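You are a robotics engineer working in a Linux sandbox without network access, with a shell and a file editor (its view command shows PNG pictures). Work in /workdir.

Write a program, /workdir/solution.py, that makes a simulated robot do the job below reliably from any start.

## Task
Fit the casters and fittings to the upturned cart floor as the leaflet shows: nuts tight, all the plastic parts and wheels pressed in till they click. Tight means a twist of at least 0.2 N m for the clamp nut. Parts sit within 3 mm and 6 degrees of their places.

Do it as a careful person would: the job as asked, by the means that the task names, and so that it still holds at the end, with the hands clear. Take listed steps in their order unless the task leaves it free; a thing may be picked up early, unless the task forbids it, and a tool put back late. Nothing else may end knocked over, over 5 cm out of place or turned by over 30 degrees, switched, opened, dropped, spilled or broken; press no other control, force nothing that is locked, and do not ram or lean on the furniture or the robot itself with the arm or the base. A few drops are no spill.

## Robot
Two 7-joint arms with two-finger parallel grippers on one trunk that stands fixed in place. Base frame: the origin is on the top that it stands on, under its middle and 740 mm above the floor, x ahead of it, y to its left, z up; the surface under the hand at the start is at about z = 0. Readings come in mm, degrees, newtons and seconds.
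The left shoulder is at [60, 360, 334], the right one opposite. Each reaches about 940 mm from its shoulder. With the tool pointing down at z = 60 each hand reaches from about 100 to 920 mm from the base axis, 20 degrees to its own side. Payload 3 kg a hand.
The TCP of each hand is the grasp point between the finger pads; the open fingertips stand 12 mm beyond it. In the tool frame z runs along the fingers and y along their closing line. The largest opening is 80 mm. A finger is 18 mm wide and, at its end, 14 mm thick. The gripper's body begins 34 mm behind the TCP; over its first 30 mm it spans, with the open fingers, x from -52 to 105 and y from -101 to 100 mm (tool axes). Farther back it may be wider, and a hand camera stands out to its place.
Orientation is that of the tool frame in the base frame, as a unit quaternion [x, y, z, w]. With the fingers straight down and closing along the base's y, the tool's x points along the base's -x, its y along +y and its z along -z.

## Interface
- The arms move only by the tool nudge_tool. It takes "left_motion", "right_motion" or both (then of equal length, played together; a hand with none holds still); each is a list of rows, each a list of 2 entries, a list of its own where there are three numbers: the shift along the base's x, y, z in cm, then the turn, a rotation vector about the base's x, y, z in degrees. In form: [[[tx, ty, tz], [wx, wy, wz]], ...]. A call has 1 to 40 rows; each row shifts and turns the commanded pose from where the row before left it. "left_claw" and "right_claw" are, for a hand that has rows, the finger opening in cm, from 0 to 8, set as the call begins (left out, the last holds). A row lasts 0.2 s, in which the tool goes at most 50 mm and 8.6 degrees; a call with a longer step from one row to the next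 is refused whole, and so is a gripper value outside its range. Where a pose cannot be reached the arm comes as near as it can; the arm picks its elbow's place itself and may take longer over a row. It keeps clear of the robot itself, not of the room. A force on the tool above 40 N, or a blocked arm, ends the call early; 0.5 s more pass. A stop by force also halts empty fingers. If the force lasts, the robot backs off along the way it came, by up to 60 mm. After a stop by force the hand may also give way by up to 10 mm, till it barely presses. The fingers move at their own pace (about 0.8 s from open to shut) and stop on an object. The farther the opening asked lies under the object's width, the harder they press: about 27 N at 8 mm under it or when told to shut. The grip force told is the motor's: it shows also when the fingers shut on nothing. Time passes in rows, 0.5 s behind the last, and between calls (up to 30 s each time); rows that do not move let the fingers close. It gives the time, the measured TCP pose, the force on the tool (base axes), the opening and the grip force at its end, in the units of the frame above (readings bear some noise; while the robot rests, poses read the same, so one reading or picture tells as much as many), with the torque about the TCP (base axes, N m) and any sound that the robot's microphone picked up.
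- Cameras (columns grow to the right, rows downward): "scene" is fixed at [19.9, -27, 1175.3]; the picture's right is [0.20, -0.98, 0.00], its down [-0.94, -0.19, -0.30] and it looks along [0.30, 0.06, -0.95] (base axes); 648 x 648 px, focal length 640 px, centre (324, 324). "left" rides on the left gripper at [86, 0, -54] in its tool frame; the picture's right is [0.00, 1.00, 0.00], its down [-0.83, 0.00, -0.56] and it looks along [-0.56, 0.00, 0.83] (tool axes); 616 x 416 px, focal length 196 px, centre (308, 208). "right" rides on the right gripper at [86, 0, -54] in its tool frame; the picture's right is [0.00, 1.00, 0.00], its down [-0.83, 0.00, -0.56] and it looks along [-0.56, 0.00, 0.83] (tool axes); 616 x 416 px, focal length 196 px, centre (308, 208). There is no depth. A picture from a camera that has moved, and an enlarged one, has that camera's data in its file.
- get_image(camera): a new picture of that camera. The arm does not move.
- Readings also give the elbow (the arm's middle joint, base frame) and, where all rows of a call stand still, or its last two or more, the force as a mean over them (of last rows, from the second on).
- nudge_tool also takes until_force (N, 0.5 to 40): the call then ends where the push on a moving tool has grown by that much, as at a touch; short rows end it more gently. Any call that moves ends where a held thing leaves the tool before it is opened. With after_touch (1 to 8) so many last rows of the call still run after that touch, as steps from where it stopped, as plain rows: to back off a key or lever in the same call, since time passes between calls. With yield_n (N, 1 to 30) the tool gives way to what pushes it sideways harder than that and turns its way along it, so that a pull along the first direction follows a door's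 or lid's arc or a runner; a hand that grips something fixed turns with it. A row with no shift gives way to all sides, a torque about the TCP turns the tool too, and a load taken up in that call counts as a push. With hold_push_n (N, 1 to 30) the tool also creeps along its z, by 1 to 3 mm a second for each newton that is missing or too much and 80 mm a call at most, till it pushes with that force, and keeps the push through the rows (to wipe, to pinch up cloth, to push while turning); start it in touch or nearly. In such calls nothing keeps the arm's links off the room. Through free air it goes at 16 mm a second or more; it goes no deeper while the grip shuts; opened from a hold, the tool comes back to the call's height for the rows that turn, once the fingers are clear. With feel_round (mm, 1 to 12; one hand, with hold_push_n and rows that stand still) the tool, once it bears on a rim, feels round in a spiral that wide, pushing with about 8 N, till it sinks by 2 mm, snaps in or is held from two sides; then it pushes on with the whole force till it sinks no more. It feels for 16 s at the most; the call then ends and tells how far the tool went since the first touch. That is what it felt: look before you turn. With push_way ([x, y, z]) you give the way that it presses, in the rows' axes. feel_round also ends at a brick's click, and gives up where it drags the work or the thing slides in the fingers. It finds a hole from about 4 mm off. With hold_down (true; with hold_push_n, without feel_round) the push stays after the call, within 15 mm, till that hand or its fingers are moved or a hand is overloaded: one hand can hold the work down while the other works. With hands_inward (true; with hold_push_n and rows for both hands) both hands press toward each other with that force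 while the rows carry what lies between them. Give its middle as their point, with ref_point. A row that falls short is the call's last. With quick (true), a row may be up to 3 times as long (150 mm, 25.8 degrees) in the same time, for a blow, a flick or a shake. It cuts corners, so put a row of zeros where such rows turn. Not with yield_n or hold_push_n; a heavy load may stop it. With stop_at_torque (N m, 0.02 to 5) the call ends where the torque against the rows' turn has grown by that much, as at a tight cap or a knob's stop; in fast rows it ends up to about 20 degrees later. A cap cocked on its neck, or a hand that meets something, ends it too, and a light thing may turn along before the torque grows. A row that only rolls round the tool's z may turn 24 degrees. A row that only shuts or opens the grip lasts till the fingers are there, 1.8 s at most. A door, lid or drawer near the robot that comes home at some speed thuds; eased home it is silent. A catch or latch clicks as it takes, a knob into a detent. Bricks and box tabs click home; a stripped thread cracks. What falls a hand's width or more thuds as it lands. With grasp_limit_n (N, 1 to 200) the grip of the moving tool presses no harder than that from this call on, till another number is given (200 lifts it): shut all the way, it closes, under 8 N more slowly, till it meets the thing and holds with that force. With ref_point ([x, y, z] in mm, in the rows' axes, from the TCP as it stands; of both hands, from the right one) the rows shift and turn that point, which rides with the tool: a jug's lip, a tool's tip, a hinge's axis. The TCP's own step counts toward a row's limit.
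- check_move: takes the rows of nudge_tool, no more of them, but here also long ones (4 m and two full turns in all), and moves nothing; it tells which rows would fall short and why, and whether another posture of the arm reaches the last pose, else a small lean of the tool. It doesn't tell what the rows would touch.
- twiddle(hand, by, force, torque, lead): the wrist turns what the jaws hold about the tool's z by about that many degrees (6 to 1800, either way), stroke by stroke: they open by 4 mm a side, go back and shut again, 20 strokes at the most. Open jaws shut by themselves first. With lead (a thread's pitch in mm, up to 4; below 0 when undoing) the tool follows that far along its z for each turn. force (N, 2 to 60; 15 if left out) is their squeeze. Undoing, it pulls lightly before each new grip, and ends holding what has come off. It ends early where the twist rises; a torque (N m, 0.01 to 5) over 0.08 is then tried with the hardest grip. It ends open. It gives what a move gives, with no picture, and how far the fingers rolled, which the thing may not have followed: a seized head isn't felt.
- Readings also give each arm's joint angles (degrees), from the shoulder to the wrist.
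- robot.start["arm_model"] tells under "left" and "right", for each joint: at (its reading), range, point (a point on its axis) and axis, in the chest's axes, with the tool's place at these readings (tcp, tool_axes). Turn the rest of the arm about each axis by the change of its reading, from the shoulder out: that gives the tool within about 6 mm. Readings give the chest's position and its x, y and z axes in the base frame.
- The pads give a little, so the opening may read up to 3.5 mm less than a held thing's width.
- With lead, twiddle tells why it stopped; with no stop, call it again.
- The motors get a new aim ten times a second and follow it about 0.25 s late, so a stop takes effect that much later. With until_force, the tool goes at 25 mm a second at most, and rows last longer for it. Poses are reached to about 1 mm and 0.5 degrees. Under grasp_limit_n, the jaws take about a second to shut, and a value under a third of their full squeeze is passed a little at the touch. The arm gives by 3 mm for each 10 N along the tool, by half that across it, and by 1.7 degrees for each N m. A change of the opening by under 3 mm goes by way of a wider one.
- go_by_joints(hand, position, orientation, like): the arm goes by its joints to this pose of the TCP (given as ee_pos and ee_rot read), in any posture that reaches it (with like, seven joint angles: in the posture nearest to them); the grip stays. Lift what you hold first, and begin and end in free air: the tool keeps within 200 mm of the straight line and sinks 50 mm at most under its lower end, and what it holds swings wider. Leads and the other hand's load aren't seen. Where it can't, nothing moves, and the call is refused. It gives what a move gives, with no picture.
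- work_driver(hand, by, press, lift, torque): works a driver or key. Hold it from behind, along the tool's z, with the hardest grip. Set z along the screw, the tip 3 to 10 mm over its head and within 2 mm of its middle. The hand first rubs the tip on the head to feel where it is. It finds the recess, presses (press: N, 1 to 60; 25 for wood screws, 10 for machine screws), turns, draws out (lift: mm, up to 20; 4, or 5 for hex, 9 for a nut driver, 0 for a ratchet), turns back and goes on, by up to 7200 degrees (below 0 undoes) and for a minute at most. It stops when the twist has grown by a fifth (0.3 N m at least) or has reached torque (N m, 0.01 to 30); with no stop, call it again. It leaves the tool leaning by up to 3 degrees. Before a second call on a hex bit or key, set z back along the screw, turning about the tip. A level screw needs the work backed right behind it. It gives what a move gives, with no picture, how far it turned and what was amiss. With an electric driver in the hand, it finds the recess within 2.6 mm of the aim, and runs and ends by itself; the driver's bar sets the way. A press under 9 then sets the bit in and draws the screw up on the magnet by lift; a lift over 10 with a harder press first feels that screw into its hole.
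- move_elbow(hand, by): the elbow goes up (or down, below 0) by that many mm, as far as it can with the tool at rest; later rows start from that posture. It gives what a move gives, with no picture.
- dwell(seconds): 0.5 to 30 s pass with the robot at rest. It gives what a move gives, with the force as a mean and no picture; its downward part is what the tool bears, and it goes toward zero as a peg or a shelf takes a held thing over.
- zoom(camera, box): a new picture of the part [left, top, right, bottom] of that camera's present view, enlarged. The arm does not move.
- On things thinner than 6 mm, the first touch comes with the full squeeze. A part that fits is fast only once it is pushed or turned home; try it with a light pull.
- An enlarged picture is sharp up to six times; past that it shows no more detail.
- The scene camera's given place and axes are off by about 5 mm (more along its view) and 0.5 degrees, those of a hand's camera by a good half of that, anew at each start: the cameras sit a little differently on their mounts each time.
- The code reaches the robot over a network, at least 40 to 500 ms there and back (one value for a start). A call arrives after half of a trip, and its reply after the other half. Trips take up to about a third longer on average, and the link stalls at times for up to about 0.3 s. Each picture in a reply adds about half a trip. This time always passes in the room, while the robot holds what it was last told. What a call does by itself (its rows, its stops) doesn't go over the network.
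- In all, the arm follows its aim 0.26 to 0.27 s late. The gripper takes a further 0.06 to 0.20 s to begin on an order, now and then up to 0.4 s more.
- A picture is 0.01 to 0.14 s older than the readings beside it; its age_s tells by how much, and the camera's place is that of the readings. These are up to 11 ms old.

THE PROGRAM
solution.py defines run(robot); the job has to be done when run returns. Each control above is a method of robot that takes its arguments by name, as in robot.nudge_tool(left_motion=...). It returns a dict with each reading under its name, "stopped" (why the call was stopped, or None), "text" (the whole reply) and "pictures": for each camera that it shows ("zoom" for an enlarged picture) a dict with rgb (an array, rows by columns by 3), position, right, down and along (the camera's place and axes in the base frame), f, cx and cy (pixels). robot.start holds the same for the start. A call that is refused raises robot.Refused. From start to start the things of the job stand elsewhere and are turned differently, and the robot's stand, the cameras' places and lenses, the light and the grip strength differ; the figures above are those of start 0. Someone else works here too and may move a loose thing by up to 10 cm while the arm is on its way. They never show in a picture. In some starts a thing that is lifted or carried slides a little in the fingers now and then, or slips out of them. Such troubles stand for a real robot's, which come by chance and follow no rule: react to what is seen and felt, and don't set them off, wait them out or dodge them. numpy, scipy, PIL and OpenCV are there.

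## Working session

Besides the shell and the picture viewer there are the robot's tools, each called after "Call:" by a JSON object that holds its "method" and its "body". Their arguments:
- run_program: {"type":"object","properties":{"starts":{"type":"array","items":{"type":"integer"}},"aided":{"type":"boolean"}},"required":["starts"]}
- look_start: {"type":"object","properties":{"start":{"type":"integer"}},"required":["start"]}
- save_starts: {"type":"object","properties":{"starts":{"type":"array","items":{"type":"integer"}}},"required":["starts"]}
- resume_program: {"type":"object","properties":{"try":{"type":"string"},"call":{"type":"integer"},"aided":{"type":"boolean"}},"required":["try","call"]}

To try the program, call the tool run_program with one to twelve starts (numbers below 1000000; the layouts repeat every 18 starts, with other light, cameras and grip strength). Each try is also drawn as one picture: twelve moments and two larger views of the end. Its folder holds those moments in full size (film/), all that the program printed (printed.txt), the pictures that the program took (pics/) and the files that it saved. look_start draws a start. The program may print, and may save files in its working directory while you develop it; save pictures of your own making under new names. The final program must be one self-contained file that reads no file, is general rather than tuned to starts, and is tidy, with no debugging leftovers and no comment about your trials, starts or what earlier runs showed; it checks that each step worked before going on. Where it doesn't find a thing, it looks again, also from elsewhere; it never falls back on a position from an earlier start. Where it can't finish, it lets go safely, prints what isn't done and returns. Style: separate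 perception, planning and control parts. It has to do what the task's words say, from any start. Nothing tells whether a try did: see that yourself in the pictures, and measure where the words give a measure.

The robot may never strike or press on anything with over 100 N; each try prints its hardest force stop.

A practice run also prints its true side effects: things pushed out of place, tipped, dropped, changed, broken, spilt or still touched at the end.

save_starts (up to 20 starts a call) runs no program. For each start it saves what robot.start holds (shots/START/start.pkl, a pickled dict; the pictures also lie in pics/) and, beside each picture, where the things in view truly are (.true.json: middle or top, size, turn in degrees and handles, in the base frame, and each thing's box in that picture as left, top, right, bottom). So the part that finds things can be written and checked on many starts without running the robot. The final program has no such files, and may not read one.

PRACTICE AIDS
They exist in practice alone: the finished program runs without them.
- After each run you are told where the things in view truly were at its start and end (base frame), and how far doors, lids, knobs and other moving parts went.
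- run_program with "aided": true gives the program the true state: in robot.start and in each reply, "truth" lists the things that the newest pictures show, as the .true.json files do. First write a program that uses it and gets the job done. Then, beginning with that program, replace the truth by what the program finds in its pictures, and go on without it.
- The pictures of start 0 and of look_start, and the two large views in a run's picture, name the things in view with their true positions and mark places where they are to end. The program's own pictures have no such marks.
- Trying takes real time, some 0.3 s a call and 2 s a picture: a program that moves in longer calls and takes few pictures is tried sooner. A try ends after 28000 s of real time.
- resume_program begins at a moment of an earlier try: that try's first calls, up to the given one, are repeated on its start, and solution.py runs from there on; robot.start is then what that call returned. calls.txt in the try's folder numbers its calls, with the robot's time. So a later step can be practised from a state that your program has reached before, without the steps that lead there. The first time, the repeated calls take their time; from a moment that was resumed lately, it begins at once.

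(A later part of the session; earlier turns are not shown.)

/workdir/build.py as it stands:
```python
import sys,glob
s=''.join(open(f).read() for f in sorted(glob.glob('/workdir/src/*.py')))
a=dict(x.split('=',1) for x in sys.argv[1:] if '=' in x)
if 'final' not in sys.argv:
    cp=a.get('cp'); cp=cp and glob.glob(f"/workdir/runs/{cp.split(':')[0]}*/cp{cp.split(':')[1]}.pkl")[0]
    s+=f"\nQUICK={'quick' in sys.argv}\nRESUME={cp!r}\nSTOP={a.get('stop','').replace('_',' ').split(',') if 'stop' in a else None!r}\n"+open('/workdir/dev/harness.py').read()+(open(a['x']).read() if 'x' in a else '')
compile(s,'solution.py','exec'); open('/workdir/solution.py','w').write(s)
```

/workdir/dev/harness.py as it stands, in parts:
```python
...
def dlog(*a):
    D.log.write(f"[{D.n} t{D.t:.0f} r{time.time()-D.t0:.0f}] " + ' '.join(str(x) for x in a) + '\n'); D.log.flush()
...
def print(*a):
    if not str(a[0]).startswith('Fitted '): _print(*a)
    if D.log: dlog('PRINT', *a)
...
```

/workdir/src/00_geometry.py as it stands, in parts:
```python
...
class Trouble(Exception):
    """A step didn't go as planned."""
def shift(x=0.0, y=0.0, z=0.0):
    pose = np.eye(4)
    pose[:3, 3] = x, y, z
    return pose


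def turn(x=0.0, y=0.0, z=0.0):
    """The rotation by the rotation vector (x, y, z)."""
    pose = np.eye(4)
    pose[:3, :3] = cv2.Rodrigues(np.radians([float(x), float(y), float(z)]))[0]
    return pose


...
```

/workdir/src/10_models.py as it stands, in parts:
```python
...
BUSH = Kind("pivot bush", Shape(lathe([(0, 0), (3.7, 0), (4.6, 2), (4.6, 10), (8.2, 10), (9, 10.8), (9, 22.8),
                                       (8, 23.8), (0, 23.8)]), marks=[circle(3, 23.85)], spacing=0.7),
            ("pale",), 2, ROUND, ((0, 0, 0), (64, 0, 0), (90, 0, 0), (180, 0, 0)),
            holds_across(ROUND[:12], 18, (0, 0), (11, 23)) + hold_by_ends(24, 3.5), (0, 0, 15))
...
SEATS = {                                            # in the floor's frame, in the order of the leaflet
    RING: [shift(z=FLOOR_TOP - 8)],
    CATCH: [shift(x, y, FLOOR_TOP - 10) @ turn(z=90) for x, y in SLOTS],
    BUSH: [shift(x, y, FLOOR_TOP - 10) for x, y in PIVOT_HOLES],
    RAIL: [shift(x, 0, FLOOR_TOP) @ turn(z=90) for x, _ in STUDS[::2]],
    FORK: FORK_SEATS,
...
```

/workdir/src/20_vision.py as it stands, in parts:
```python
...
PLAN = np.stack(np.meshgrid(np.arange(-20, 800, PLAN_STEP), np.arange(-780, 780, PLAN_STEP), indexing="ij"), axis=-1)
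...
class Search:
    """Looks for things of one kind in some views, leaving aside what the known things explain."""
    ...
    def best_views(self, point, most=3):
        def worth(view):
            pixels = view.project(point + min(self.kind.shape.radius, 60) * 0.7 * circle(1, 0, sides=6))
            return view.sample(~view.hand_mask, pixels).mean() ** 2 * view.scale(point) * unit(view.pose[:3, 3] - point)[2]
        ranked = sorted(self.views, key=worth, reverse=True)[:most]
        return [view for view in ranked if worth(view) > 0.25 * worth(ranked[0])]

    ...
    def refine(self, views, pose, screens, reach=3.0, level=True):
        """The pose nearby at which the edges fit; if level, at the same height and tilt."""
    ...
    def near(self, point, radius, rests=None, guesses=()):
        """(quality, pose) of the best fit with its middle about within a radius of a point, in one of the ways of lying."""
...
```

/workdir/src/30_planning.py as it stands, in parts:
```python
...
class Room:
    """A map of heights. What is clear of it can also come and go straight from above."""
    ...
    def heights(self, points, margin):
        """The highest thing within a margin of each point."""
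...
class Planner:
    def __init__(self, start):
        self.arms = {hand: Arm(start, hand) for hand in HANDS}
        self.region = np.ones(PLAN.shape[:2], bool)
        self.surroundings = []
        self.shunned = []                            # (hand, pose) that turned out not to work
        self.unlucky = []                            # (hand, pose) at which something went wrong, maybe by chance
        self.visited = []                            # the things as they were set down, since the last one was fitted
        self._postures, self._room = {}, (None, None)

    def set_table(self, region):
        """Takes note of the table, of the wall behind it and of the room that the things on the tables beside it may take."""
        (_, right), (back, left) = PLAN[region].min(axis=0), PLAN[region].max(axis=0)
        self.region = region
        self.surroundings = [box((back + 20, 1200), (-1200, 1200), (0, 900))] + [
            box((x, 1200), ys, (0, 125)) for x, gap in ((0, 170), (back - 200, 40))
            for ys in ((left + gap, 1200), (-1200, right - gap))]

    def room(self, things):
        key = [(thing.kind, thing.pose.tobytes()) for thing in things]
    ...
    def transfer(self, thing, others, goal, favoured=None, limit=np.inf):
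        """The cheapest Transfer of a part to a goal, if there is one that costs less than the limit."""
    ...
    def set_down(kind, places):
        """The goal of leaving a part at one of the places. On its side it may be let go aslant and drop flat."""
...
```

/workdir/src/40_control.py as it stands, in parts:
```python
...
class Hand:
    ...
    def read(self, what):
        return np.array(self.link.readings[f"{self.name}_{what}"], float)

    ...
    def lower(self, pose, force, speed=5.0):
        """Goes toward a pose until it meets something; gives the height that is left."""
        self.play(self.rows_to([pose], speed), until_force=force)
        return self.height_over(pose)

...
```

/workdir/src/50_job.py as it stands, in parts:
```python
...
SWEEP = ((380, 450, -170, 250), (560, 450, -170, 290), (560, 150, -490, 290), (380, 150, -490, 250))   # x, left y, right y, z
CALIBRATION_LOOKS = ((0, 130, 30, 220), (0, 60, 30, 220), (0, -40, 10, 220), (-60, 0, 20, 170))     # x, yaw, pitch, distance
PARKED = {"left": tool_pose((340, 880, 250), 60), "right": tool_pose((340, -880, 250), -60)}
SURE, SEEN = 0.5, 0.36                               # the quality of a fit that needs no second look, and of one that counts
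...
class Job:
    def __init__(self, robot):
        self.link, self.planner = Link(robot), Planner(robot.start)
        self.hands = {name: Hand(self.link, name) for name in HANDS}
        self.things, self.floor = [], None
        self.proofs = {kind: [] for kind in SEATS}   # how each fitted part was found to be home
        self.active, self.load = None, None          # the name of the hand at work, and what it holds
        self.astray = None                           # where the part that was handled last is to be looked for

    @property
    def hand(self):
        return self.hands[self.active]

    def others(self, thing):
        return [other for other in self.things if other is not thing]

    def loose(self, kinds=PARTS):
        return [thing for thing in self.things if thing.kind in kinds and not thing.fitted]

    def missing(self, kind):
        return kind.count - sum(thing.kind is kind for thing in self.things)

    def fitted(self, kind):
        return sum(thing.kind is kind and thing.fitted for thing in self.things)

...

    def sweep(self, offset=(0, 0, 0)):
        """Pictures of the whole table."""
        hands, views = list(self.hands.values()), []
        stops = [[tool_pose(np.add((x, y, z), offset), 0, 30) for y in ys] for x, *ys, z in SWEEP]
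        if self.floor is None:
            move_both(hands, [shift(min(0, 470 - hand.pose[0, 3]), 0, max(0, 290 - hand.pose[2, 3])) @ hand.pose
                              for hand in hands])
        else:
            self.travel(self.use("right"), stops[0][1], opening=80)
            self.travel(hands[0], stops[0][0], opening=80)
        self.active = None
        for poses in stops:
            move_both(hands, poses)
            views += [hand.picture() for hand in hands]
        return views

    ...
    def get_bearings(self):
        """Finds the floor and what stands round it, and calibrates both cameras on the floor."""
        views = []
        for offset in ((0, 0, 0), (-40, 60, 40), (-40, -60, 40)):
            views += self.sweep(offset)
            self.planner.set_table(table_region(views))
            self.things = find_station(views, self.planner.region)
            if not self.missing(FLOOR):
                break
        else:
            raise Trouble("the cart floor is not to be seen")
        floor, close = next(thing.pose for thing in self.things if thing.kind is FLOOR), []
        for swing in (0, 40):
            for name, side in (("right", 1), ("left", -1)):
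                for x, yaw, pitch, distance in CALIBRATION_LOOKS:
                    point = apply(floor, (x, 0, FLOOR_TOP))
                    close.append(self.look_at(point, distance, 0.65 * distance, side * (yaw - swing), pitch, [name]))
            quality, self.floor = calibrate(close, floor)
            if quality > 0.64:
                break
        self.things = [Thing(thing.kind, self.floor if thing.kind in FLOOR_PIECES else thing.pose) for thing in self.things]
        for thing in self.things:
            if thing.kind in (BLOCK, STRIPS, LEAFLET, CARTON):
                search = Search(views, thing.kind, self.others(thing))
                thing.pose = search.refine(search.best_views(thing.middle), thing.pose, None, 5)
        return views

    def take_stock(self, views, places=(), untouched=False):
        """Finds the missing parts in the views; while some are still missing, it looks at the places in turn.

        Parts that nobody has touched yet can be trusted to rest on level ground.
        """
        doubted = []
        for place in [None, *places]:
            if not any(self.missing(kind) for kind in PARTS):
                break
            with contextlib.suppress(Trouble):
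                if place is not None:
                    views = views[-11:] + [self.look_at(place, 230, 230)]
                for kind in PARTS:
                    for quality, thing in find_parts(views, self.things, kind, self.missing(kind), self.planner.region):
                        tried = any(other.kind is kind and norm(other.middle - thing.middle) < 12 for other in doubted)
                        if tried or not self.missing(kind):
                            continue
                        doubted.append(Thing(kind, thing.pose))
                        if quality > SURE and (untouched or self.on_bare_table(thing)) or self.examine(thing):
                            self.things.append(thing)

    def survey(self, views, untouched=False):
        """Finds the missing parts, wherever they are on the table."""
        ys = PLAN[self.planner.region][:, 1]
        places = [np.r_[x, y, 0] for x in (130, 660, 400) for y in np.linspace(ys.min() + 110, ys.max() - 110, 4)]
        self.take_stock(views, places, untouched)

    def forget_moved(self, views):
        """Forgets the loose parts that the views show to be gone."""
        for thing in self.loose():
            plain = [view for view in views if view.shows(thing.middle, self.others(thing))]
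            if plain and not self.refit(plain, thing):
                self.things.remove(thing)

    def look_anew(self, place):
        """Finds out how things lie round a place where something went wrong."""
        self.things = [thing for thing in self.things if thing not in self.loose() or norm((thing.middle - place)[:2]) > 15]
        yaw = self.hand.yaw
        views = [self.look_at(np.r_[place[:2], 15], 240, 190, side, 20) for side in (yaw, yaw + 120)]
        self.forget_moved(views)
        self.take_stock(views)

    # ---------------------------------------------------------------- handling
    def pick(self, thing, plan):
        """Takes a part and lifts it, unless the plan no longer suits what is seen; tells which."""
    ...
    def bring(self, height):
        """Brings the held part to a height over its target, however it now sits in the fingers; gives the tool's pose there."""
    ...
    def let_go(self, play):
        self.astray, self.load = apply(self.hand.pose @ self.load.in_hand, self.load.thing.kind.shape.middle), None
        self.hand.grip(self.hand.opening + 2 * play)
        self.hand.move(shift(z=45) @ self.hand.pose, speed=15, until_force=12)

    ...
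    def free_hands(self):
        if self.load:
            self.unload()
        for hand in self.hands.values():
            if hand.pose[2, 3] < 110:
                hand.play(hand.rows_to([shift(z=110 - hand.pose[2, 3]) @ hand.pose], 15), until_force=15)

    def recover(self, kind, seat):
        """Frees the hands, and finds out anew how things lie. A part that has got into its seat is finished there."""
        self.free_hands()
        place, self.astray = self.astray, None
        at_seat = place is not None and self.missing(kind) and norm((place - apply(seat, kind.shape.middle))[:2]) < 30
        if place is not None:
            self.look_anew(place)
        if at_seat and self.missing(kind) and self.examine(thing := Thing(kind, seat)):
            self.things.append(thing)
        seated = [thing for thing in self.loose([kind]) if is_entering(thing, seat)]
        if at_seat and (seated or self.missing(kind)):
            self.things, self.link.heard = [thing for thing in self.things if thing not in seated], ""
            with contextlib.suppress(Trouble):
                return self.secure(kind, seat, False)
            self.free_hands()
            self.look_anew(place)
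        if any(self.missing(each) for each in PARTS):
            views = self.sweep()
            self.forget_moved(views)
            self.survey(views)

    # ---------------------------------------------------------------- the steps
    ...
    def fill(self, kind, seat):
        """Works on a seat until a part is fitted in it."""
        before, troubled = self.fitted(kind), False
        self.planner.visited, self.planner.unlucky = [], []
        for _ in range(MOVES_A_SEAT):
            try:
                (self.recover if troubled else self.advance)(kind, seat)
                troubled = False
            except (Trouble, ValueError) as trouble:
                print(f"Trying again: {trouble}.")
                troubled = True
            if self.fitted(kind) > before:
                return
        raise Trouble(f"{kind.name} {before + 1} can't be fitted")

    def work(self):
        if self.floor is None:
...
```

View /workdir/view/a.png

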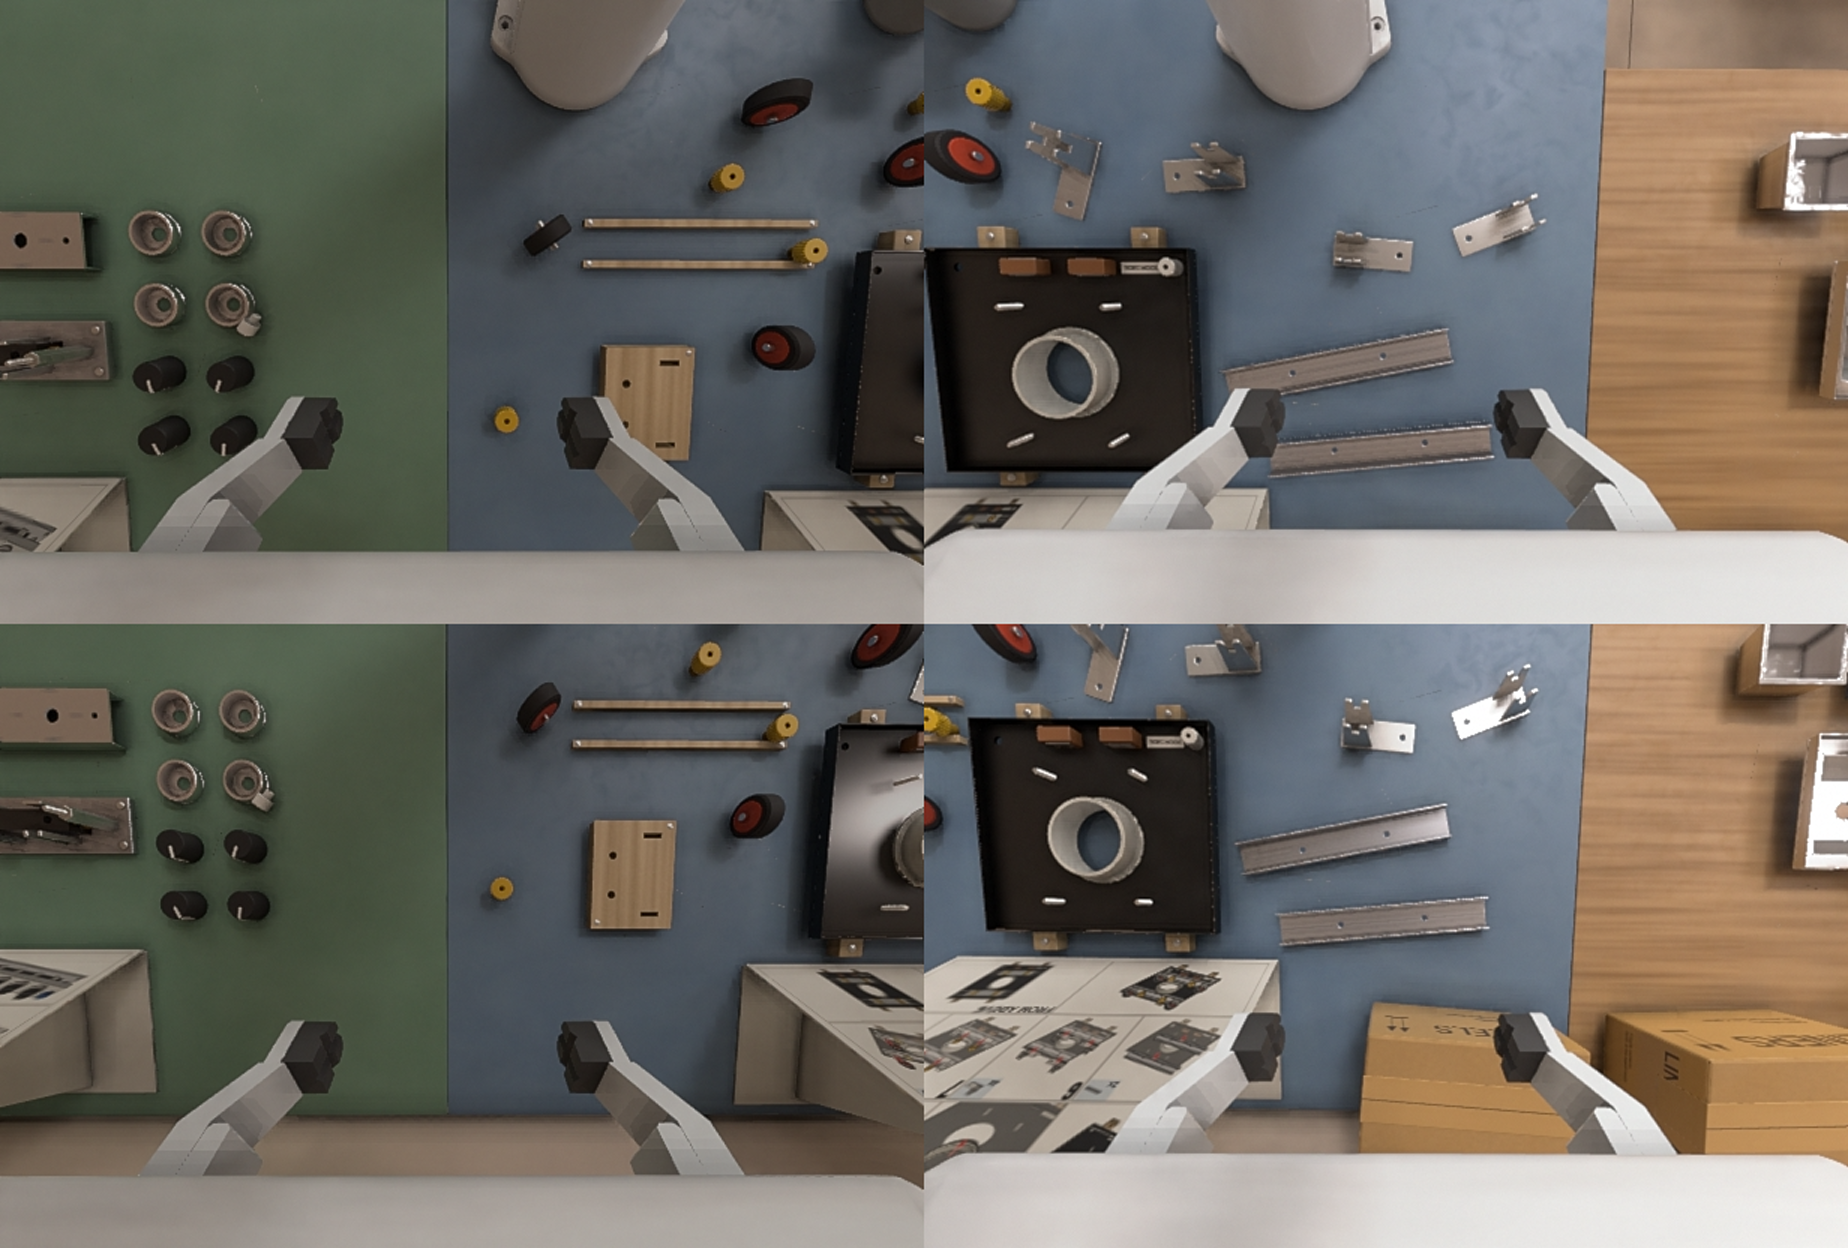

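```bash
cd /workdir && export OMP_NUM_THREADS=1 OPENBLAS_NUM_THREADS=1 && python - <<'E'
def sub(path, old, new):
    s=open(path).read(); assert s.count(old)==1,(path,old,s.count(old)); open(path,'w').write(s.replace(old,new))
J='src/50_job.py'; P='src/30_planning.py'
sub(J,"""                search = Search(views, thing.kind, self.others(thing))
                thing.pose = search.refine(search.best_views(thing.middle), thing.pose, None, 5)
""","""                quality, pose = Search(views, thing.kind, self.others(thing)).near(thing.middle, 14, None, [thing.pose])
                thing.pose = pose if quality > SEEN else thing.pose
""")
sub(J,"CALIBRATION_LOOKS =","SWEEP_OFFSETS = ((0, 0, 0), (-40, 60, 40), (-40, -60, 40))                 # for the first search and each further one\nCALIBRATION_LOOKS =")
sub(J,"for offset in ((0, 0, 0), (-40, 60, 40), (-40, -60, 40)):","for offset in SWEEP_OFFSETS:")
sub(J,"def sweep(self, offset=(0, 0, 0)):","def sweep(self, offset):")
sub(J,"""        self.astray = None                           # where the part that was handled last is to be looked for
""","""        self.astray = None                           # where the part that was handled last is to be looked for
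        self.vain_searches = 0                       # in a row, for the part that is needed next
""")
sub(J,'''    def take_stock(self, views, places=(), untouched=False):
        """Finds the missing parts in the views; while some are still missing, it looks at the places in turn.
''','''    def take_stock(self, views, region, places=(), untouched=False):
        """Finds the missing parts in a region of the views; while some are still missing, it looks at the places in turn.
''')
sub(J,"self.missing(kind), self.planner.region):","self.missing(kind), region):")
sub(J,'''        """Finds the missing parts, wherever they are on the table."""''','''        """Finds the missing parts, wherever they are on the table or just beside it."""''')
sub(J,"""        self.take_stock(views, places, untouched)
""","""        self.take_stock(views, self.planner.region, places, untouched)
        self.take_stock(views, self.planner.verge, [np.r_[x, y, 0] for y in (ys.min() - 70, ys.max() + 70) for x in (200, 480)])
""")
sub(J,"        self.take_stock(views)\n","        self.take_stock(views, self.planner.region)\n")
sub(J,"""            views = self.sweep()
            self.forget_moved(views)
            self.survey(views)
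""","""            views = self.sweep(SWEEP_OFFSETS[self.vain_searches])
            self.forget_moved(views)
            self.survey(views)
        self.vain_searches = 0 if self.loose([kind]) else self.vain_searches + 1
""")
sub(J,"""        self.planner.visited, self.planner.unlucky = [], []
""","""        self.planner.visited, self.planner.unlucky, self.vain_searches = [], [], 0
""")
sub(J,"""            if self.fitted(kind) > before:
                return
""","""            if self.fitted(kind) > before:
                return
            if self.vain_searches == len(SWEEP_OFFSETS):
                raise Trouble(f"{kind.name} {before + 1} is not to be found")
""")
sub(P,"""        self.region = np.ones(PLAN.shape[:2], bool)
""","""        self.region = self.verge = np.ones(PLAN.shape[:2], bool)     # the table, and the free strips on both sides of it
""")
sub(P,"""            for ys in ((left + gap, 1200), (-1200, right - gap))]
""","""            for ys in ((left + gap, 1200), (-1200, right - gap))]
        self.verge = region.any(axis=1, keepdims=True) & ~region & (Room(self.surroundings).heights(PLAN, 15) < 1)
""")
E
grep -n "\.sweep(\|take_stock(" src/*.py dev/harness.py
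cat > dev/exp.py <<'E'

def experiment(job):
    ys = PLAN[job.planner.region][:, 1]
    dlog('table', ys.min(), ys.max())
    kind = BUSH
    best = None
    place = shift(330, ys.min() - 75)
    for thing in job.loose([kind]):
        goal = job.planner.set_down(kind, [place @ kind.rests[0]])
        plan = job.planner.transfer(thing, job.others(thing), goal)
        if plan and (best is None or plan.cost < best[1].cost): best = thing, plan
    thing, plan = best
    assert job.pick(thing, plan)
    job.hand.lower(shift(z=-1) @ job.bring(6), 2, speed=1)
    job.let_go(plan.release_play)
    job.astray = None
    job.free_hands()
    for seat in SEATS[kind][job.fitted(kind):]:
        job.fill(kind, job.floor @ seat)
E
python build.py cp=048_start47:183 x=dev/exp.py; grep -n "^\[18[0-4] " runs/048_start47/log.txt | cut -c1-200; sed -n 180,185p runs/048_start47/calls.txt
```

```text
src/50_job.py:192:            views += self.sweep(offset)
src/50_job.py:215:    def take_stock(self, views, region, places=(), untouched=False):
src/50_job.py:240:        self.take_stock(views, self.planner.region, places, untouched)
src/50_job.py:241:        self.take_stock(views, self.planner.verge, [np.r_[x, y, 0] for y in (ys.min() - 70, ys.max() + 70) for x in (200, 480)])
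src/50_job.py:256:        self.take_stock(views, self.planner.region)
src/50_job.py:487:            views = self.sweep(SWEEP_OFFSETS[self.vain_searches])
192:[180 t356 r376]    nudge r 6 [  0.92   0.13 -26.5 ] {'until_force': 4} (310.4,16.5,55.4 y74.9 p-0.0) F [-0.1, -0.3, -1.2] M [-0.02, 0.02, 0.0] w 0.3   
193:[181 t357 r377]    nudge r 2 [-1.  0.  1.]  (309.1,15.8,56.3 y74.9 p-0.0) F [-0.2, 0.0, 0.4] M [-0.02, -0.01, -0.01] w 0.3   
194:[182 t360 r378]    nudge r 10 [ -0.18   0.43 -18.1 ] {'until_force': 3} (308.9,15.9,43.4 y74.9 p0.0) F [0.2, -0.6, 0.4] M [-0.01, -0.03, -0.02] w 0.3 TOUCH 10   {'heard': 'snap'}
195:[183 t361 r379]    nudge r 3 [ 0.02  0.33 44.8 ]  (309.3,16.4,87.5 y74.9 p0.0) F [0.4, 0.5, -0.3] M [-0.01, 0.03, -0.02] w 0.3   
196:[183 t361 r379] CP pivot bush [ 308.62 -223.77    7.  ]
197:[183 t361 r381] > fit pivot bush@[ 201.2 -370.3   11.9]L0,<right c40 w18 p6.0,6.0 o0 to(313.1,-221.6,43.6 y25.8 p50.0)>,(308.6,-223.8,7.0 y-0.1 p180.0)
198:[184 t364 r382]    nudge r 1 [0. 0. 0.] {'right_claw': 8.0} (309.6,16.2,87.3 y74.8 p0.1) F [-0.5, 0.0, -0.2] M [0.01, 0.02, 0.0] w 80.1   
180 355.7 s nudge_tool
181 357.0 s nudge_tool
182 359.7 s nudge_tool
183 361.1 s nudge_tool
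184 364.0 s nudge_tool
185 364.4 s check_move
```

Call:
{"method": "resume_program", "body": {"try": "048_start47", "call": 183}}

```text
start 47: the program ran to its end; ended at 838 s after 232 calls; force stops 0; side effects: none; picture: runs/050_start47/film.png
truly, at the start (base frame, mm): axle rail middle [340.0, 411.0, 7.0], turned 4.0 degrees; axle rail middle [444.0, 183.0, 7.0], turned -101.0 degrees; caster fork middle [183.0, 82.0, 20.0], turned -174.0 degrees; caster fork middle [319.0, 114.0, 20.0], turned -109.0 degrees; caster fork middle [314.0, 289.0, 20.0], turned -153.0 degrees; canister ring middle [404.0, -307.0, 14.0], turned 148.0 degrees; door catch middle [279.0, -269.0, 13.0], turned -146.0 degrees; door catch middle [577.0, -526.0, 13.0], turned -58.0 degrees; pivot bush middle [202.0, -371.0, 12.0], turned -179.0 degrees; pivot bush middle [286.0, -595.0, 12.0], turned -59.0 degrees; clamp nut middle [346.0, -463.0, 11.0], turned 30.0 degrees; clamp nut middle [215.0, -565.0, 11.0], turned -150.0 degrees; clamp nut middle [404.0, -588.0, 11.0], turned 77.0 degrees; clamp nut middle [702.0, -399.0, 11.0], turned -75.0 degrees; small wheel middle [209.0, -86.0, 25.0], turned 60.0 degrees; small wheel middle [169.0, -156.0, 25.0], turned 0.0 degrees
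truly, at the end (base frame, mm): axle rail middle [340.0, 411.0, 7.0], turned 4.0 degrees; axle rail middle [444.0, 183.0, 7.0], turned -101.0 degrees; caster fork middle [180.0, 260.0, 20.0], turned -39.0 degrees; caster fork middle [183.0, 82.0, 20.0], turned -174.0 degrees; caster fork middle [319.0, 114.0, 20.0], turned -109.0 degrees; caster fork middle [314.0, 289.0, 20.0], turned -153.0 degrees; canister ring middle [427.0, -104.0, 23.0], turned 100.0 degrees; door catch middle [309.0, -140.0, 20.0], turned -90.0 degrees; door catch middle [309.0, -68.0, 20.0], turned 90.0 degrees; pivot bush middle [309.0, -224.0, 19.0], turned -160.0 degrees; pivot bush middle [309.0, 16.0, 19.0], turned 44.0 degrees; clamp nut middle [346.0, -463.0, 11.0], turned 30.0 degrees; clamp nut middle [215.0, -565.0, 11.0], turned -150.0 degrees; clamp nut middle [404.0, -588.0, 11.0], turned 77.0 degrees; clamp nut middle [702.0, -399.0, 11.0], turned -75.0 degrees; small wheel middle [209.0, -86.0, 25.0], turned 60.0 degrees
Trying again: no pivot bush can be taken.
Not fitted: 2 x axle rail, 4 x caster fork, 4 x clamp nut, 4 x wheel.
fitted 5 calls 415 sim 838 real 913 cpu 81 rss 423
```

```bash
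cd /workdir; grep -v "^\[[0-9]* t[0-9]* r[0-9]*\]    " runs/050_start47/log.txt | cut -c1-220 | head -90
```

```text
[183 t0 r337] table -686.0 480.0
[190 t370 r348] = near pivot bush q0.82 pivot bush@[ 201.5 -370.8   11.9]L0 was [ 201.2 -370.3   11.9]
[202 t389 r373] = in_hand pivot bush q0.80 [-1.71  0.24  0.13 -0.01  0.08  0.01]
[213 t408 r392] CP pivot bush [ 308.62 -223.77    7.  ]
[213 t408 r392] PRINT Trying again: no pivot bush can be taken.
[213 t408 r392] > recover pivot bush,(308.6,-223.8,7.0 y-0.1 p180.0)
[230 t431 r429] = near clamp nut q0.80 clamp nut@[ 701.9 -399.1   10.8]L0 was [ 702.  -399.3   10.8]
[230 t431 r429] > survey .
[230 t431 r429] > take_stock .,.,.,False
[230 t431 r432] = find_parts pivot bush 1 [[0.07,pivot bush@[ 406.3 -430.    27.9]L3],[0.06,pivot bush@[ 406.7 -512.8   25. ]L2]]
[230 t431 r432] > examine pivot bush@[ 406.3 -430.    27.9]L3
[230 t431 r432] > look_at [ 406.29 -430.03   27.9 ],170,59.34,0,5
[236 t452 r448] > look_at [ 406.29 -430.03   27.9 ],170,59.34,115,5
[240 t460 r455] > look_at [ 406.29 -430.03   27.9 ],170,59.34,230,5
[245 t474 r472] = anyhow pivot bush q0.06 ('pivot bush@[ 409.1 -431.    27. ]L3', array([-0.29,  0.06, -0.95])) was [ 406.3 -430.    27.9] cpu 5
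[245 t474 r472] > examine pivot bush@[ 406.7 -512.8   25. ]L2
[245 t474 r472] > look_at [ 406.74 -512.84   25.  ],170,59.34,-120.00,5
[249 t484 r480] > look_at [ 406.74 -512.84   25.  ],170,59.34,-5.00,5
[253 t492 r486] > look_at [ 406.74 -512.84   25.  ],170,59.34,110.00,5
[257 t500 r497] = anyhow pivot bush q0.04 ('pivot bush@[ 404.7 -513.1   21.4]L2', array([0.25, 0.96, 0.08])) was [ 406.7 -512.8   25. ] cpu 4
[257 t500 r497] > look_at [ 130. -576.    0.],230,230
[261 t512 r509] = find_parts pivot bush 1 [[0.08,pivot bush@[ 400.  -431.4   27.9]L0],[0.06,pivot bush@[ 515.6 -517.1   19.9]L0]]
[261 t512 r509] > examine pivot bush@[ 515.6 -517.1   19.9]L0
[261 t512 r509] > look_at [ 515.62 -517.09   19.9 ],170,59.34,-59.89,5
[265 t523 r519] > look_at [ 515.62 -517.09   19.9 ],170,59.34,55.11,5
[269 t530 r530] > look_at [ 515.62 -517.09   19.9 ],170,59.34,170.11,5
[273 t538 r542] = anyhow pivot bush q0.06 ('pivot bush@[ 516.1 -517.7   20.2]L1', array([ 0.22, -0.53,  0.82])) was [ 515.6 -517.1   19.9] cpu 5
[273 t538 r542] > look_at [ 130.   -260.67    0.  ],230,230
[277 t551 r557] = find_parts pivot bush 1 [[0.08,pivot bush@[ 400.  -431.4   27.9]L0],[0.06,pivot bush@[ 515.6 -517.1   19.9]L0]]
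[277 t551 r557] > look_at [130.    54.67   0.  ],230,230
[281 t559 r571] = find_parts pivot bush 1 [[0.08,pivot bush@[ 30.1 -50.    9. ]L2],[0.08,pivot bush@[ 400.  -431.4   27.9]L0]]
[281 t559 r571] > examine pivot bush@[ 30.1 -50.    9. ]L2
[281 t559 r571] > look_at [ 30.14 -49.97   9.  ],170,59.34,0.22,5
[285 t567 r578] > look_at [ 30.14 -49.97   9.  ],170,59.34,115.22,5
[290 t567 r593] > unwind right,.
[297 t575 r609] ! look_at TROUBLE the right hand finds no way
[297 t575 r609] ! examine TROUBLE the right hand finds no way
[297 t575 r609] > look_at [130. 370.   0.],230,230
[301 t582 r621] = find_parts pivot bush 1 [[0.10,pivot bush@[ 38.  490.7   9. ]L2],[0.08,pivot bush@[ 30.1 -50.    9. ]L2]]
[301 t582 r621] > examine pivot bush@[ 38.  490.7   9. ]L2
[301 t582 r621] > look_at [ 38.05 490.74   9.  ],170,59.34
[309 t604 r645] = near pivot bush q0.17 pivot bush@[ 38.  505.8   9. ]L2 was [ 38.  490.7   9. ]
[309 t604 r645] > look_at [ 660. -576.    0.],230,230
[309 t604 r645] > unwind left,.
[318 t627 r670] = find_parts pivot bush 1 [[0.11,pivot bush@[ 78.  487.    8.6]L1],[0.10,pivot bush@[ 38.  490.7   9. ]L2]]
[318 t627 r670] > examine pivot bush@[ 78.  487.    8.6]L1
[318 t627 r670] > look_at [ 78.   486.97   8.57],170,59.34
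[326 t648 r693] = near pivot bush q0.12 pivot bush@[ 77.9 502.3   9. ]L2 was [ 78.  487.    8.6]
[326 t648 r693] > look_at [ 660.   -260.67    0.  ],230,230
[332 t663 r712] = find_parts pivot bush 1 [[0.11,pivot bush@[ 78.  487.    8.6]L1],[0.10,pivot bush@[ 38.  490.7   9. ]L2]]
[332 t663 r712] > look_at [660.    54.67   0.  ],230,230
[338 t672 r725] = find_parts pivot bush 1 [[0.11,pivot bush@[ 78.  487.    8.6]L1],[0.10,pivot bush@[ 38.  490.7   9. ]L2]]
[338 t672 r725] > look_at [660. 370.   0.],230,230
[344 t686 r743] = find_parts pivot bush 1 [[0.11,pivot bush@[ 78.  487.    8.6]L1],[0.10,pivot bush@[ 38.  490.7   9. ]L2]]
[344 t686 r743] > look_at [ 400. -576.    0.],230,230
[350 t699 r760] = find_parts pivot bush 1 [[0.11,pivot bush@[ 78.  487.    8.6]L1],[0.10,pivot bush@[ 38.  490.7   9. ]L2]]
[350 t699 r760] > look_at [ 400.   -260.67    0.  ],230,230
[354 t708 r773] = find_parts pivot bush 1 [[0.11,pivot bush@[ 78.  487.    8.6]L1],[0.07,pivot bush@[ 30.1 -48.5   9. ]L2]]
[354 t708 r773] > look_at [400.    54.67   0.  ],230,230
[358 t715 r784] = find_parts pivot bush 1 [[0.11,pivot bush@[ 64.1 491.1   9. ]L2],[0.10,pivot bush@[ 46.1 490.1   8.6]L1]]
[358 t715 r784] > examine pivot bush@[ 64.1 491.1   9. ]L2
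[358 t715 r784] > look_at [ 64.06 491.07   9.  ],170,59.34
[365 t730 r800] = near pivot bush q0.13 pivot bush@[ 65.  505.4   9. ]L2 was [ 64.1 491.1   9. ]
[365 t730 r800] > look_at [400. 370.   0.],230,230
[370 t739 r813] = find_parts pivot bush 1 [[0.11,pivot bush@[ 64.1 491.1   9. ]L2],[0.10,pivot bush@[ 46.1 490.1   8.6]L1]]
[370 t739 r813] > take_stock .,.,[[ 200. -756.    0.],[ 480. -756.    0.],[200. 550.   0.],[480. 550.   0.]]
[370 t739 r815] = find_parts pivot bush 1 [[0.65,pivot bush@[ 328.8 -761.2   11.9]L0],[0.12,pivot bush@[ 79.  506.6   9. ]L2]]
[370 t739 r815] CP pivot bush [ 308.62 -223.77    7.  ]
[370 t739 r819] > fit pivot bush@[ 328.8 -761.2   11.9]L0,<right c29 w18 p6.0,6.0 o0 to(310.2,-222.7,43.7 y33.8 p40.0)>,(308.6,-223.8,7.0 y-0.1 p180.0)
[380 t764 r840] = near pivot bush q0.81 pivot bush@[ 329.6 -761.4   11.9]L0 was [ 328.8 -761.2   11.9]
[388 t778 r854] > insert (308.6,-223.8,7.0 y-0.1 p180.0)
[394 t788 r870] = in_hand pivot bush q0.91 [-0.46  0.16 -0.39 -0.01  0.37 -0.02]
[399 t797 r881] > press pivot bush,(308.6,-223.8,7.0 y-0.1 p180.0)
[415 t838 r913] PRINT Not fitted: 2 x axle rail, 4 x caster fork, 4 x clamp nut, 4 x wheel.
[415 t838 r913] mounts [array([-1.69,  0.81,  3.47,  0.19,  0.  ,  0.33]), array([ 1.11, -0.62, -8.52, -0.07,  0.26, -0.28])]
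[415 t838 r913] PRINT fitted 5 calls 415 sim 838 real 913 cpu 81 rss 423
```

```bash
cd /workdir && export OMP_NUM_THREADS=1 OPENBLAS_NUM_THREADS=1 && python build.py final && python -c "import solution; print('ok')" && rm -rf __pycache__ && cp solution.py final_1550.py && awk 'length>130' solution.py | wc -l && diff final_1330.py solution.py
```

```text
ok
0
1223c1223
<         self.region = np.ones(PLAN.shape[:2], bool)
---
>         self.region = self.verge = np.ones(PLAN.shape[:2], bool)     # the table, and the free strips on both sides of it
1236a1237
>         self.verge = region.any(axis=1, keepdims=True) & ~region & (Room(self.surroundings).heights(PLAN, 15) < 1)
1664a1666
> SWEEP_OFFSETS = ((0, 0, 0), (-40, 60, 40), (-40, -60, 40))                 # for the first search and each further one
1714a1717
>         self.vain_searches = 0                       # in a row, for the part that is needed next
1784c1787
<     def sweep(self, offset=(0, 0, 0)):
---
>     def sweep(self, offset):
1847c1850
<         for offset in ((0, 0, 0), (-40, 60, 40), (-40, -60, 40)):
---
>         for offset in SWEEP_OFFSETS:
1867,1868c1870,1871
<                 search = Search(views, thing.kind, self.others(thing))
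<                 thing.pose = search.refine(search.best_views(thing.middle), thing.pose, None, 5)
---
>                 quality, pose = Search(views, thing.kind, self.others(thing)).near(thing.middle, 14, None, [thing.pose])
>                 thing.pose = pose if quality > SEEN else thing.pose
1871,1872c1874,1875
<     def take_stock(self, views, places=(), untouched=False):
<         """Finds the missing parts in the views; while some are still missing, it looks at the places in turn.
---
>     def take_stock(self, views, region, places=(), untouched=False):
>         """Finds the missing parts in a region of the views; while some are still missing, it looks at the places in turn.
1884c1887
<                     for quality, thing in find_parts(views, self.things, kind, self.missing(kind), self.planner.region):
---
>                     for quality, thing in find_parts(views, self.things, kind, self.missing(kind), region):
1893c1896
<         """Finds the missing parts, wherever they are on the table."""
---
>         """Finds the missing parts, wherever they are on the table or just beside it."""
1896c1899,1900
<         self.take_stock(views, places, untouched)
---
>         self.take_stock(views, self.planner.region, places, untouched)
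>         self.take_stock(views, self.planner.verge, [np.r_[x, y, 0] for y in (ys.min() - 70, ys.max() + 70) for x in (200, 480)])
1911c1915
<         self.take_stock(views)
---
>         self.take_stock(views, self.planner.region)
2142c2146
<             views = self.sweep()
---
>             views = self.sweep(SWEEP_OFFSETS[self.vain_searches])
2144a2149
>         self.vain_searches = 0 if self.loose([kind]) else self.vain_searches + 1
2179c2184
<         self.planner.visited, self.planner.unlucky = [], []
---
>         self.planner.visited, self.planner.unlucky, self.vain_searches = [], [], 0
2188a2194,2195
>             if self.vain_searches == len(SWEEP_OFFSETS):
>                 raise Trouble(f"{kind.name} {before + 1} is not to be found")
```

Call:
{"method": "run_program", "body": {"starts": [59,60,61]}}

```text
start 59: the program ran to its end; ended at 2166 s after 909 calls; force stops 0; side effects: none; picture: runs/051_start59/film.png
truly, at the start (base frame, mm): axle rail middle [399.0, 354.0, 7.0], turned -92.0 degrees; axle rail middle [461.0, 358.0, 7.0], turned -90.0 degrees; caster fork middle [304.0, 218.0, 20.0], turned -38.0 degrees; caster fork middle [268.0, 346.0, 20.0], turned -164.0 degrees; caster fork middle [567.0, 372.0, 20.0], turned 49.0 degrees; caster fork middle [305.0, 462.0, 20.0], turned -99.0 degrees; canister ring middle [462.0, -171.0, 14.0], turned -36.0 degrees; door catch middle [245.0, -350.0, 13.0], turned -83.0 degrees; door catch middle [363.0, -467.0, 13.0], turned 53.0 degrees; pivot bush middle [400.0, -411.0, 12.0], turned 102.0 degrees; pivot bush middle [328.0, -109.0, 12.0], turned -24.0 degrees; clamp nut middle [164.0, 71.0, 11.0], turned 126.0 degrees; clamp nut middle [455.0, -448.0, 11.0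], turned -113.0 degrees; clamp nut middle [177.0, -129.0, 11.0], turned -46.0 degrees; small wheel middle [240.0, 36.0, 25.0], turned 8.0 degrees; small wheel middle [140.0, -43.0, 25.0], turned 163.0 degrees
truly, at the end (base frame, mm): axle rail middle [352.0, 46.0, 24.0], turned -90.0 degrees; axle rail middle [502.0, 45.0, 24.0], turned 90.0 degrees; caster fork middle [502.0, -40.0, 39.0], turned 180.0 degrees; caster fork middle [352.0, -41.0, 39.0], turned 180.0 degrees; caster fork middle [502.0, 132.0, 39.0], turned 0.0 degrees; caster fork middle [353.0, 132.0, 39.0], turned -1.0 degrees; canister ring middle [427.0, 46.0, 23.0], turned -20.0 degrees; door catch middle [309.0, 10.0, 20.0], turned -90.0 degrees; door catch middle [309.0, 82.0, 20.0], turned 90.0 degrees; pivot bush middle [309.0, 166.0, 19.0], turned 70.0 degrees; pivot bush middle [309.0, -74.0, 19.0], turned 111.0 degrees; clamp nut middle [502.0, -9.0, 33.0], turned 21.0 degrees; clamp nut middle [502.0, 101.0, 33.0], turned -1.0 degrees; clamp nut middle [352.0, -9.0, 33.0], turned 152.0 degrees; clamp nut middle [352.0, 101.0, 33.0], turned 160.0 degrees; small wheel middle [502.0, -64.0, 51.0], turned 0.0 degrees
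Fitted 1 x ring: clicked.
Fitted 2 x door catch: clicked, clicked.
Trying again: the fingers didn't get hold of the pivot bush.
Fitted 2 x pivot bush: clicked, clicked.
Fitted 2 x axle rail: felt home, felt home.
Fitted 4 x caster fork: felt home, felt home, felt home, felt home.
Fitted 4 x clamp nut: tight at 0.30 N m, tight at 0.30 N m, tight at 0.30 N m, tight at 0.34 N m.
Fitted 4 x wheel: clicked, clicked, clicked, clicked.
All parts are fitted.

start 60: the program ran to its end; ended at 2128 s after 835 calls; force stops 0; side effects: none; picture: runs/051_start60/film.png
truly, at the start (base frame, mm): axle rail middle [375.0, 374.0, 7.0], turned -79.0 degrees; axle rail middle [536.0, 428.0, 7.0], turned -66.0 degrees; caster fork middle [265.0, 266.0, 20.0], turned -118.0 degrees; caster fork middle [170.0, 112.0, 20.0], turned -145.0 degrees; caster fork middle [387.0, 564.0, 20.0], turned -103.0 degrees; caster fork middle [189.0, 460.0, 20.0], turned 145.0 degrees; canister ring middle [454.0, -186.0, 14.0], turned -90.0 degrees; door catch middle [584.0, -360.0, 13.0], turned -140.0 degrees; door catch middle [374.0, -119.0, 13.0], turned -74.0 degrees; pivot bush middle [365.0, -468.0, 12.0], turned -80.0 degrees; pivot bush middle [312.0, -445.0, 12.0], turned -116.0 degrees; clamp nut middle [118.0, 6.0, 11.0], turned 112.0 degrees; clamp nut middle [359.0, -257.0, 11.0], turned 107.0 degrees; clamp nut middle [249.0, -118.0, 11.0], turned -171.0 degrees; clamp nut middle [539.0, -221.0, 11.0], turned -76.0 degrees; small wheel middle [342.0, -195.0, 25.0], turned 127.0 degrees
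truly, at the end (base frame, mm): axle rail middle [352.0, 46.0, 24.0], turned -90.0 degrees; axle rail middle [502.0, 46.0, 24.0], turned -90.0 degrees; caster fork middle [351.0, 132.0, 39.0], turned 0.0 degrees; caster fork middle [502.0, -41.0, 39.0], turned -180.0 degrees; caster fork middle [502.0, 131.0, 39.0], turned 0.0 degrees; caster fork middle [353.0, -39.0, 39.0], turned -180.0 degrees; canister ring middle [427.0, 46.0, 23.0], turned -80.0 degrees; door catch middle [309.0, 82.0, 20.0], turned -90.0 degrees; door catch middle [309.0, 10.0, 20.0], turned -89.0 degrees; pivot bush middle [309.0, 166.0, 19.0], turned -96.0 degrees; pivot bush middle [309.0, -74.0, 19.0], turned -41.0 degrees; clamp nut middle [352.0, -9.0, 33.0], turned 136.0 degrees; clamp nut middle [502.0, -9.0, 33.0], turned -145.0 degrees; clamp nut middle [352.0, 101.0, 33.0], turned 57.0 degrees; clamp nut middle [502.0, 101.0, 33.0], turned -77.0 degrees; small wheel middle [351.0, 156.0, 51.0], turned -180.0 degrees
Fitted 1 x ring: clicked.
Fitted 2 x door catch: clicked, clicked.
Fitted 2 x pivot bush: clicked, clicked.
Fitted 2 x axle rail: felt home, felt home.
Fitted 4 x caster fork: felt home, felt home, felt home, felt home.
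Fitted 4 x clamp nut: tight at 0.32 N m, tight at 0.30 N m, tight at 0.34 N m, tight at 0.42 N m.
Fitted 4 x wheel: clicked, clicked, clicked, clicked.
All parts are fitted.

start 61: the program ran to its end; ended at 2000 s after 852 calls; force stops 1, the hardest at 40 N; side effects: none; picture: runs/051_start61/film.png
truly, at the start (base frame, mm): axle rail middle [373.0, 426.0, 7.0], turned -88.0 degrees; axle rail middle [493.0, 380.0, 7.0], turned -83.0 degrees; caster fork middle [210.0, 188.0, 20.0], turned -163.0 degrees; caster fork middle [259.0, 345.0, 20.0], turned -156.0 degrees; caster fork middle [256.0, 446.0, 20.0], turned -92.0 degrees; caster fork middle [275.0, 584.0, 20.0], turned 108.0 degrees; canister ring middle [446.0, -140.0, 14.0], turned -100.0 degrees; door catch middle [594.0, -375.0, 13.0], turned 115.0 degrees; door catch middle [584.0, -179.0, 13.0], turned -118.0 degrees; pivot bush middle [544.0, -123.0, 12.0], turned 163.0 degrees; pivot bush middle [312.0, -237.0, 12.0], turned -99.0 degrees; clamp nut middle [173.0, -253.0, 11.0], turned 105.0 degrees; clamp nut middle [178.0, -185.0, 11.0], turned -4.0 degrees; clamp nut middle [345.0, -111.0, 11.0], turned -20.0 degrees; clamp nut middle [442.0, -346.0, 11.0], turned -74.0 degrees; small wheel middle [374.0, -301.0, 25.0], turned -141.0 degrees
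truly, at the end (base frame, mm): axle rail middle [352.0, 97.0, 24.0], turned 90.0 degrees; axle rail middle [502.0, 97.0, 24.0], turned -90.0 degrees; caster fork middle [502.0, 11.0, 39.0], turned 180.0 degrees; caster fork middle [353.0, 11.0, 39.0], turned 180.0 degrees; caster fork middle [351.0, 181.0, 39.0], turned 0.0 degrees; caster fork middle [503.0, 181.0, 39.0], turned 0.0 degrees; canister ring middle [427.0, 96.0, 23.0], turned -115.0 degrees; door catch middle [309.0, 132.0, 20.0], turned 90.0 degrees; door catch middle [309.0, 60.0, 20.0], turned 90.0 degrees; pivot bush middle [309.0, -24.0, 19.0], turned 0.0 degrees; pivot bush middle [309.0, 216.0, 19.0], turned -99.0 degrees; clamp nut middle [352.0, 41.0, 33.0], turned 88.0 degrees; clamp nut middle [352.0, 151.0, 33.0], turned -170.0 degrees; clamp nut middle [502.0, 151.0, 33.0], turned -86.0 degrees; clamp nut middle [502.0, 41.0, 33.0], turned 7.0 degrees; small wheel middle [351.0, 205.0, 51.0], turned -180.0 degrees
Fitted 1 x ring: clicked.
Fitted 2 x door catch: clicked, clicked.
Trying again: the right hand didn't get there: stopped in row 10 (right hand): the held thing left the tool.
Fitted 2 x pivot bush: clicked, clicked.
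Trying again: the left hand didn't get there: stopped in row 3 (left hand): the held thing left the tool.
Fitted 2 x axle rail: felt home, felt home.
Trying again: the caster fork doesn't show where it was.
Fitted 4 x caster fork: felt home, felt home, felt home, felt home.
Fitted 4 x clamp nut: tight at 0.32 N m, tight at 0.44 N m, tight at 0.48 N m, tight at 0.32 N m.
Fitted 4 x wheel: clicked, clicked, clicked, clicked.
All parts are fitted.
```

```bash
cd /workdir && cmp solution.py runs/051_start59/solution.py && cmp solution.py final_1550.py && echo same && python - <<'E'
import glob,os,cv2,numpy as np
ims=[]
for r in ['049_start53','049_start54','049_start56','049_start57','049_start58','051_start59','051_start60','051_start61']:
    fs=sorted(glob.glob(f'runs/{r}/pics/*.png'),key=lambda f:int(os.path.basename(f).split('_')[0]))
    im=cv2.resize(cv2.imread(fs[-1]),(616,416)); cv2.putText(im,r,(4,22),0,0.7,(0,255,255),2); ims.append(im)
ims.append(ims[0]*0)
cv2.imwrite('view/a.png',np.vstack([np.hstack(ims[i:i+3]) for i in range(0,9,3)]))
E
grep -n -i "start [0-9]\|trial\|debug\|earlier run\|open(" solution.py | head; grep -c "left the tool" runs/048_start52/printed.txt runs/049_start5*/printed.txt runs/051_start*/printed.txt; cat runs/048_start52/printed.txt; rm -rf __pycache__
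```

```text
same
runs/048_start52/printed.txt:3
runs/049_start53/printed.txt:0
runs/049_start54/printed.txt:1
runs/049_start55/printed.txt:2
runs/049_start56/printed.txt:0
runs/049_start57/printed.txt:1
runs/049_start58/printed.txt:0
runs/051_start59/printed.txt:0
runs/051_start60/printed.txt:0
runs/051_start61/printed.txt:2
Trying again: the right hand didn't get there: stopped in row 17 (right hand): the held thing left the tool.
Trying again: the left hand didn't get there: stopped in row 11 (left hand): the held thing left the tool.
Trying again: the right hand didn't get there: stopped in row 3 (right hand): the held thing left the tool.
All parts are fitted.
fitted 19 calls 970 sim 2200 real 2666 cpu 223 rss 388
```

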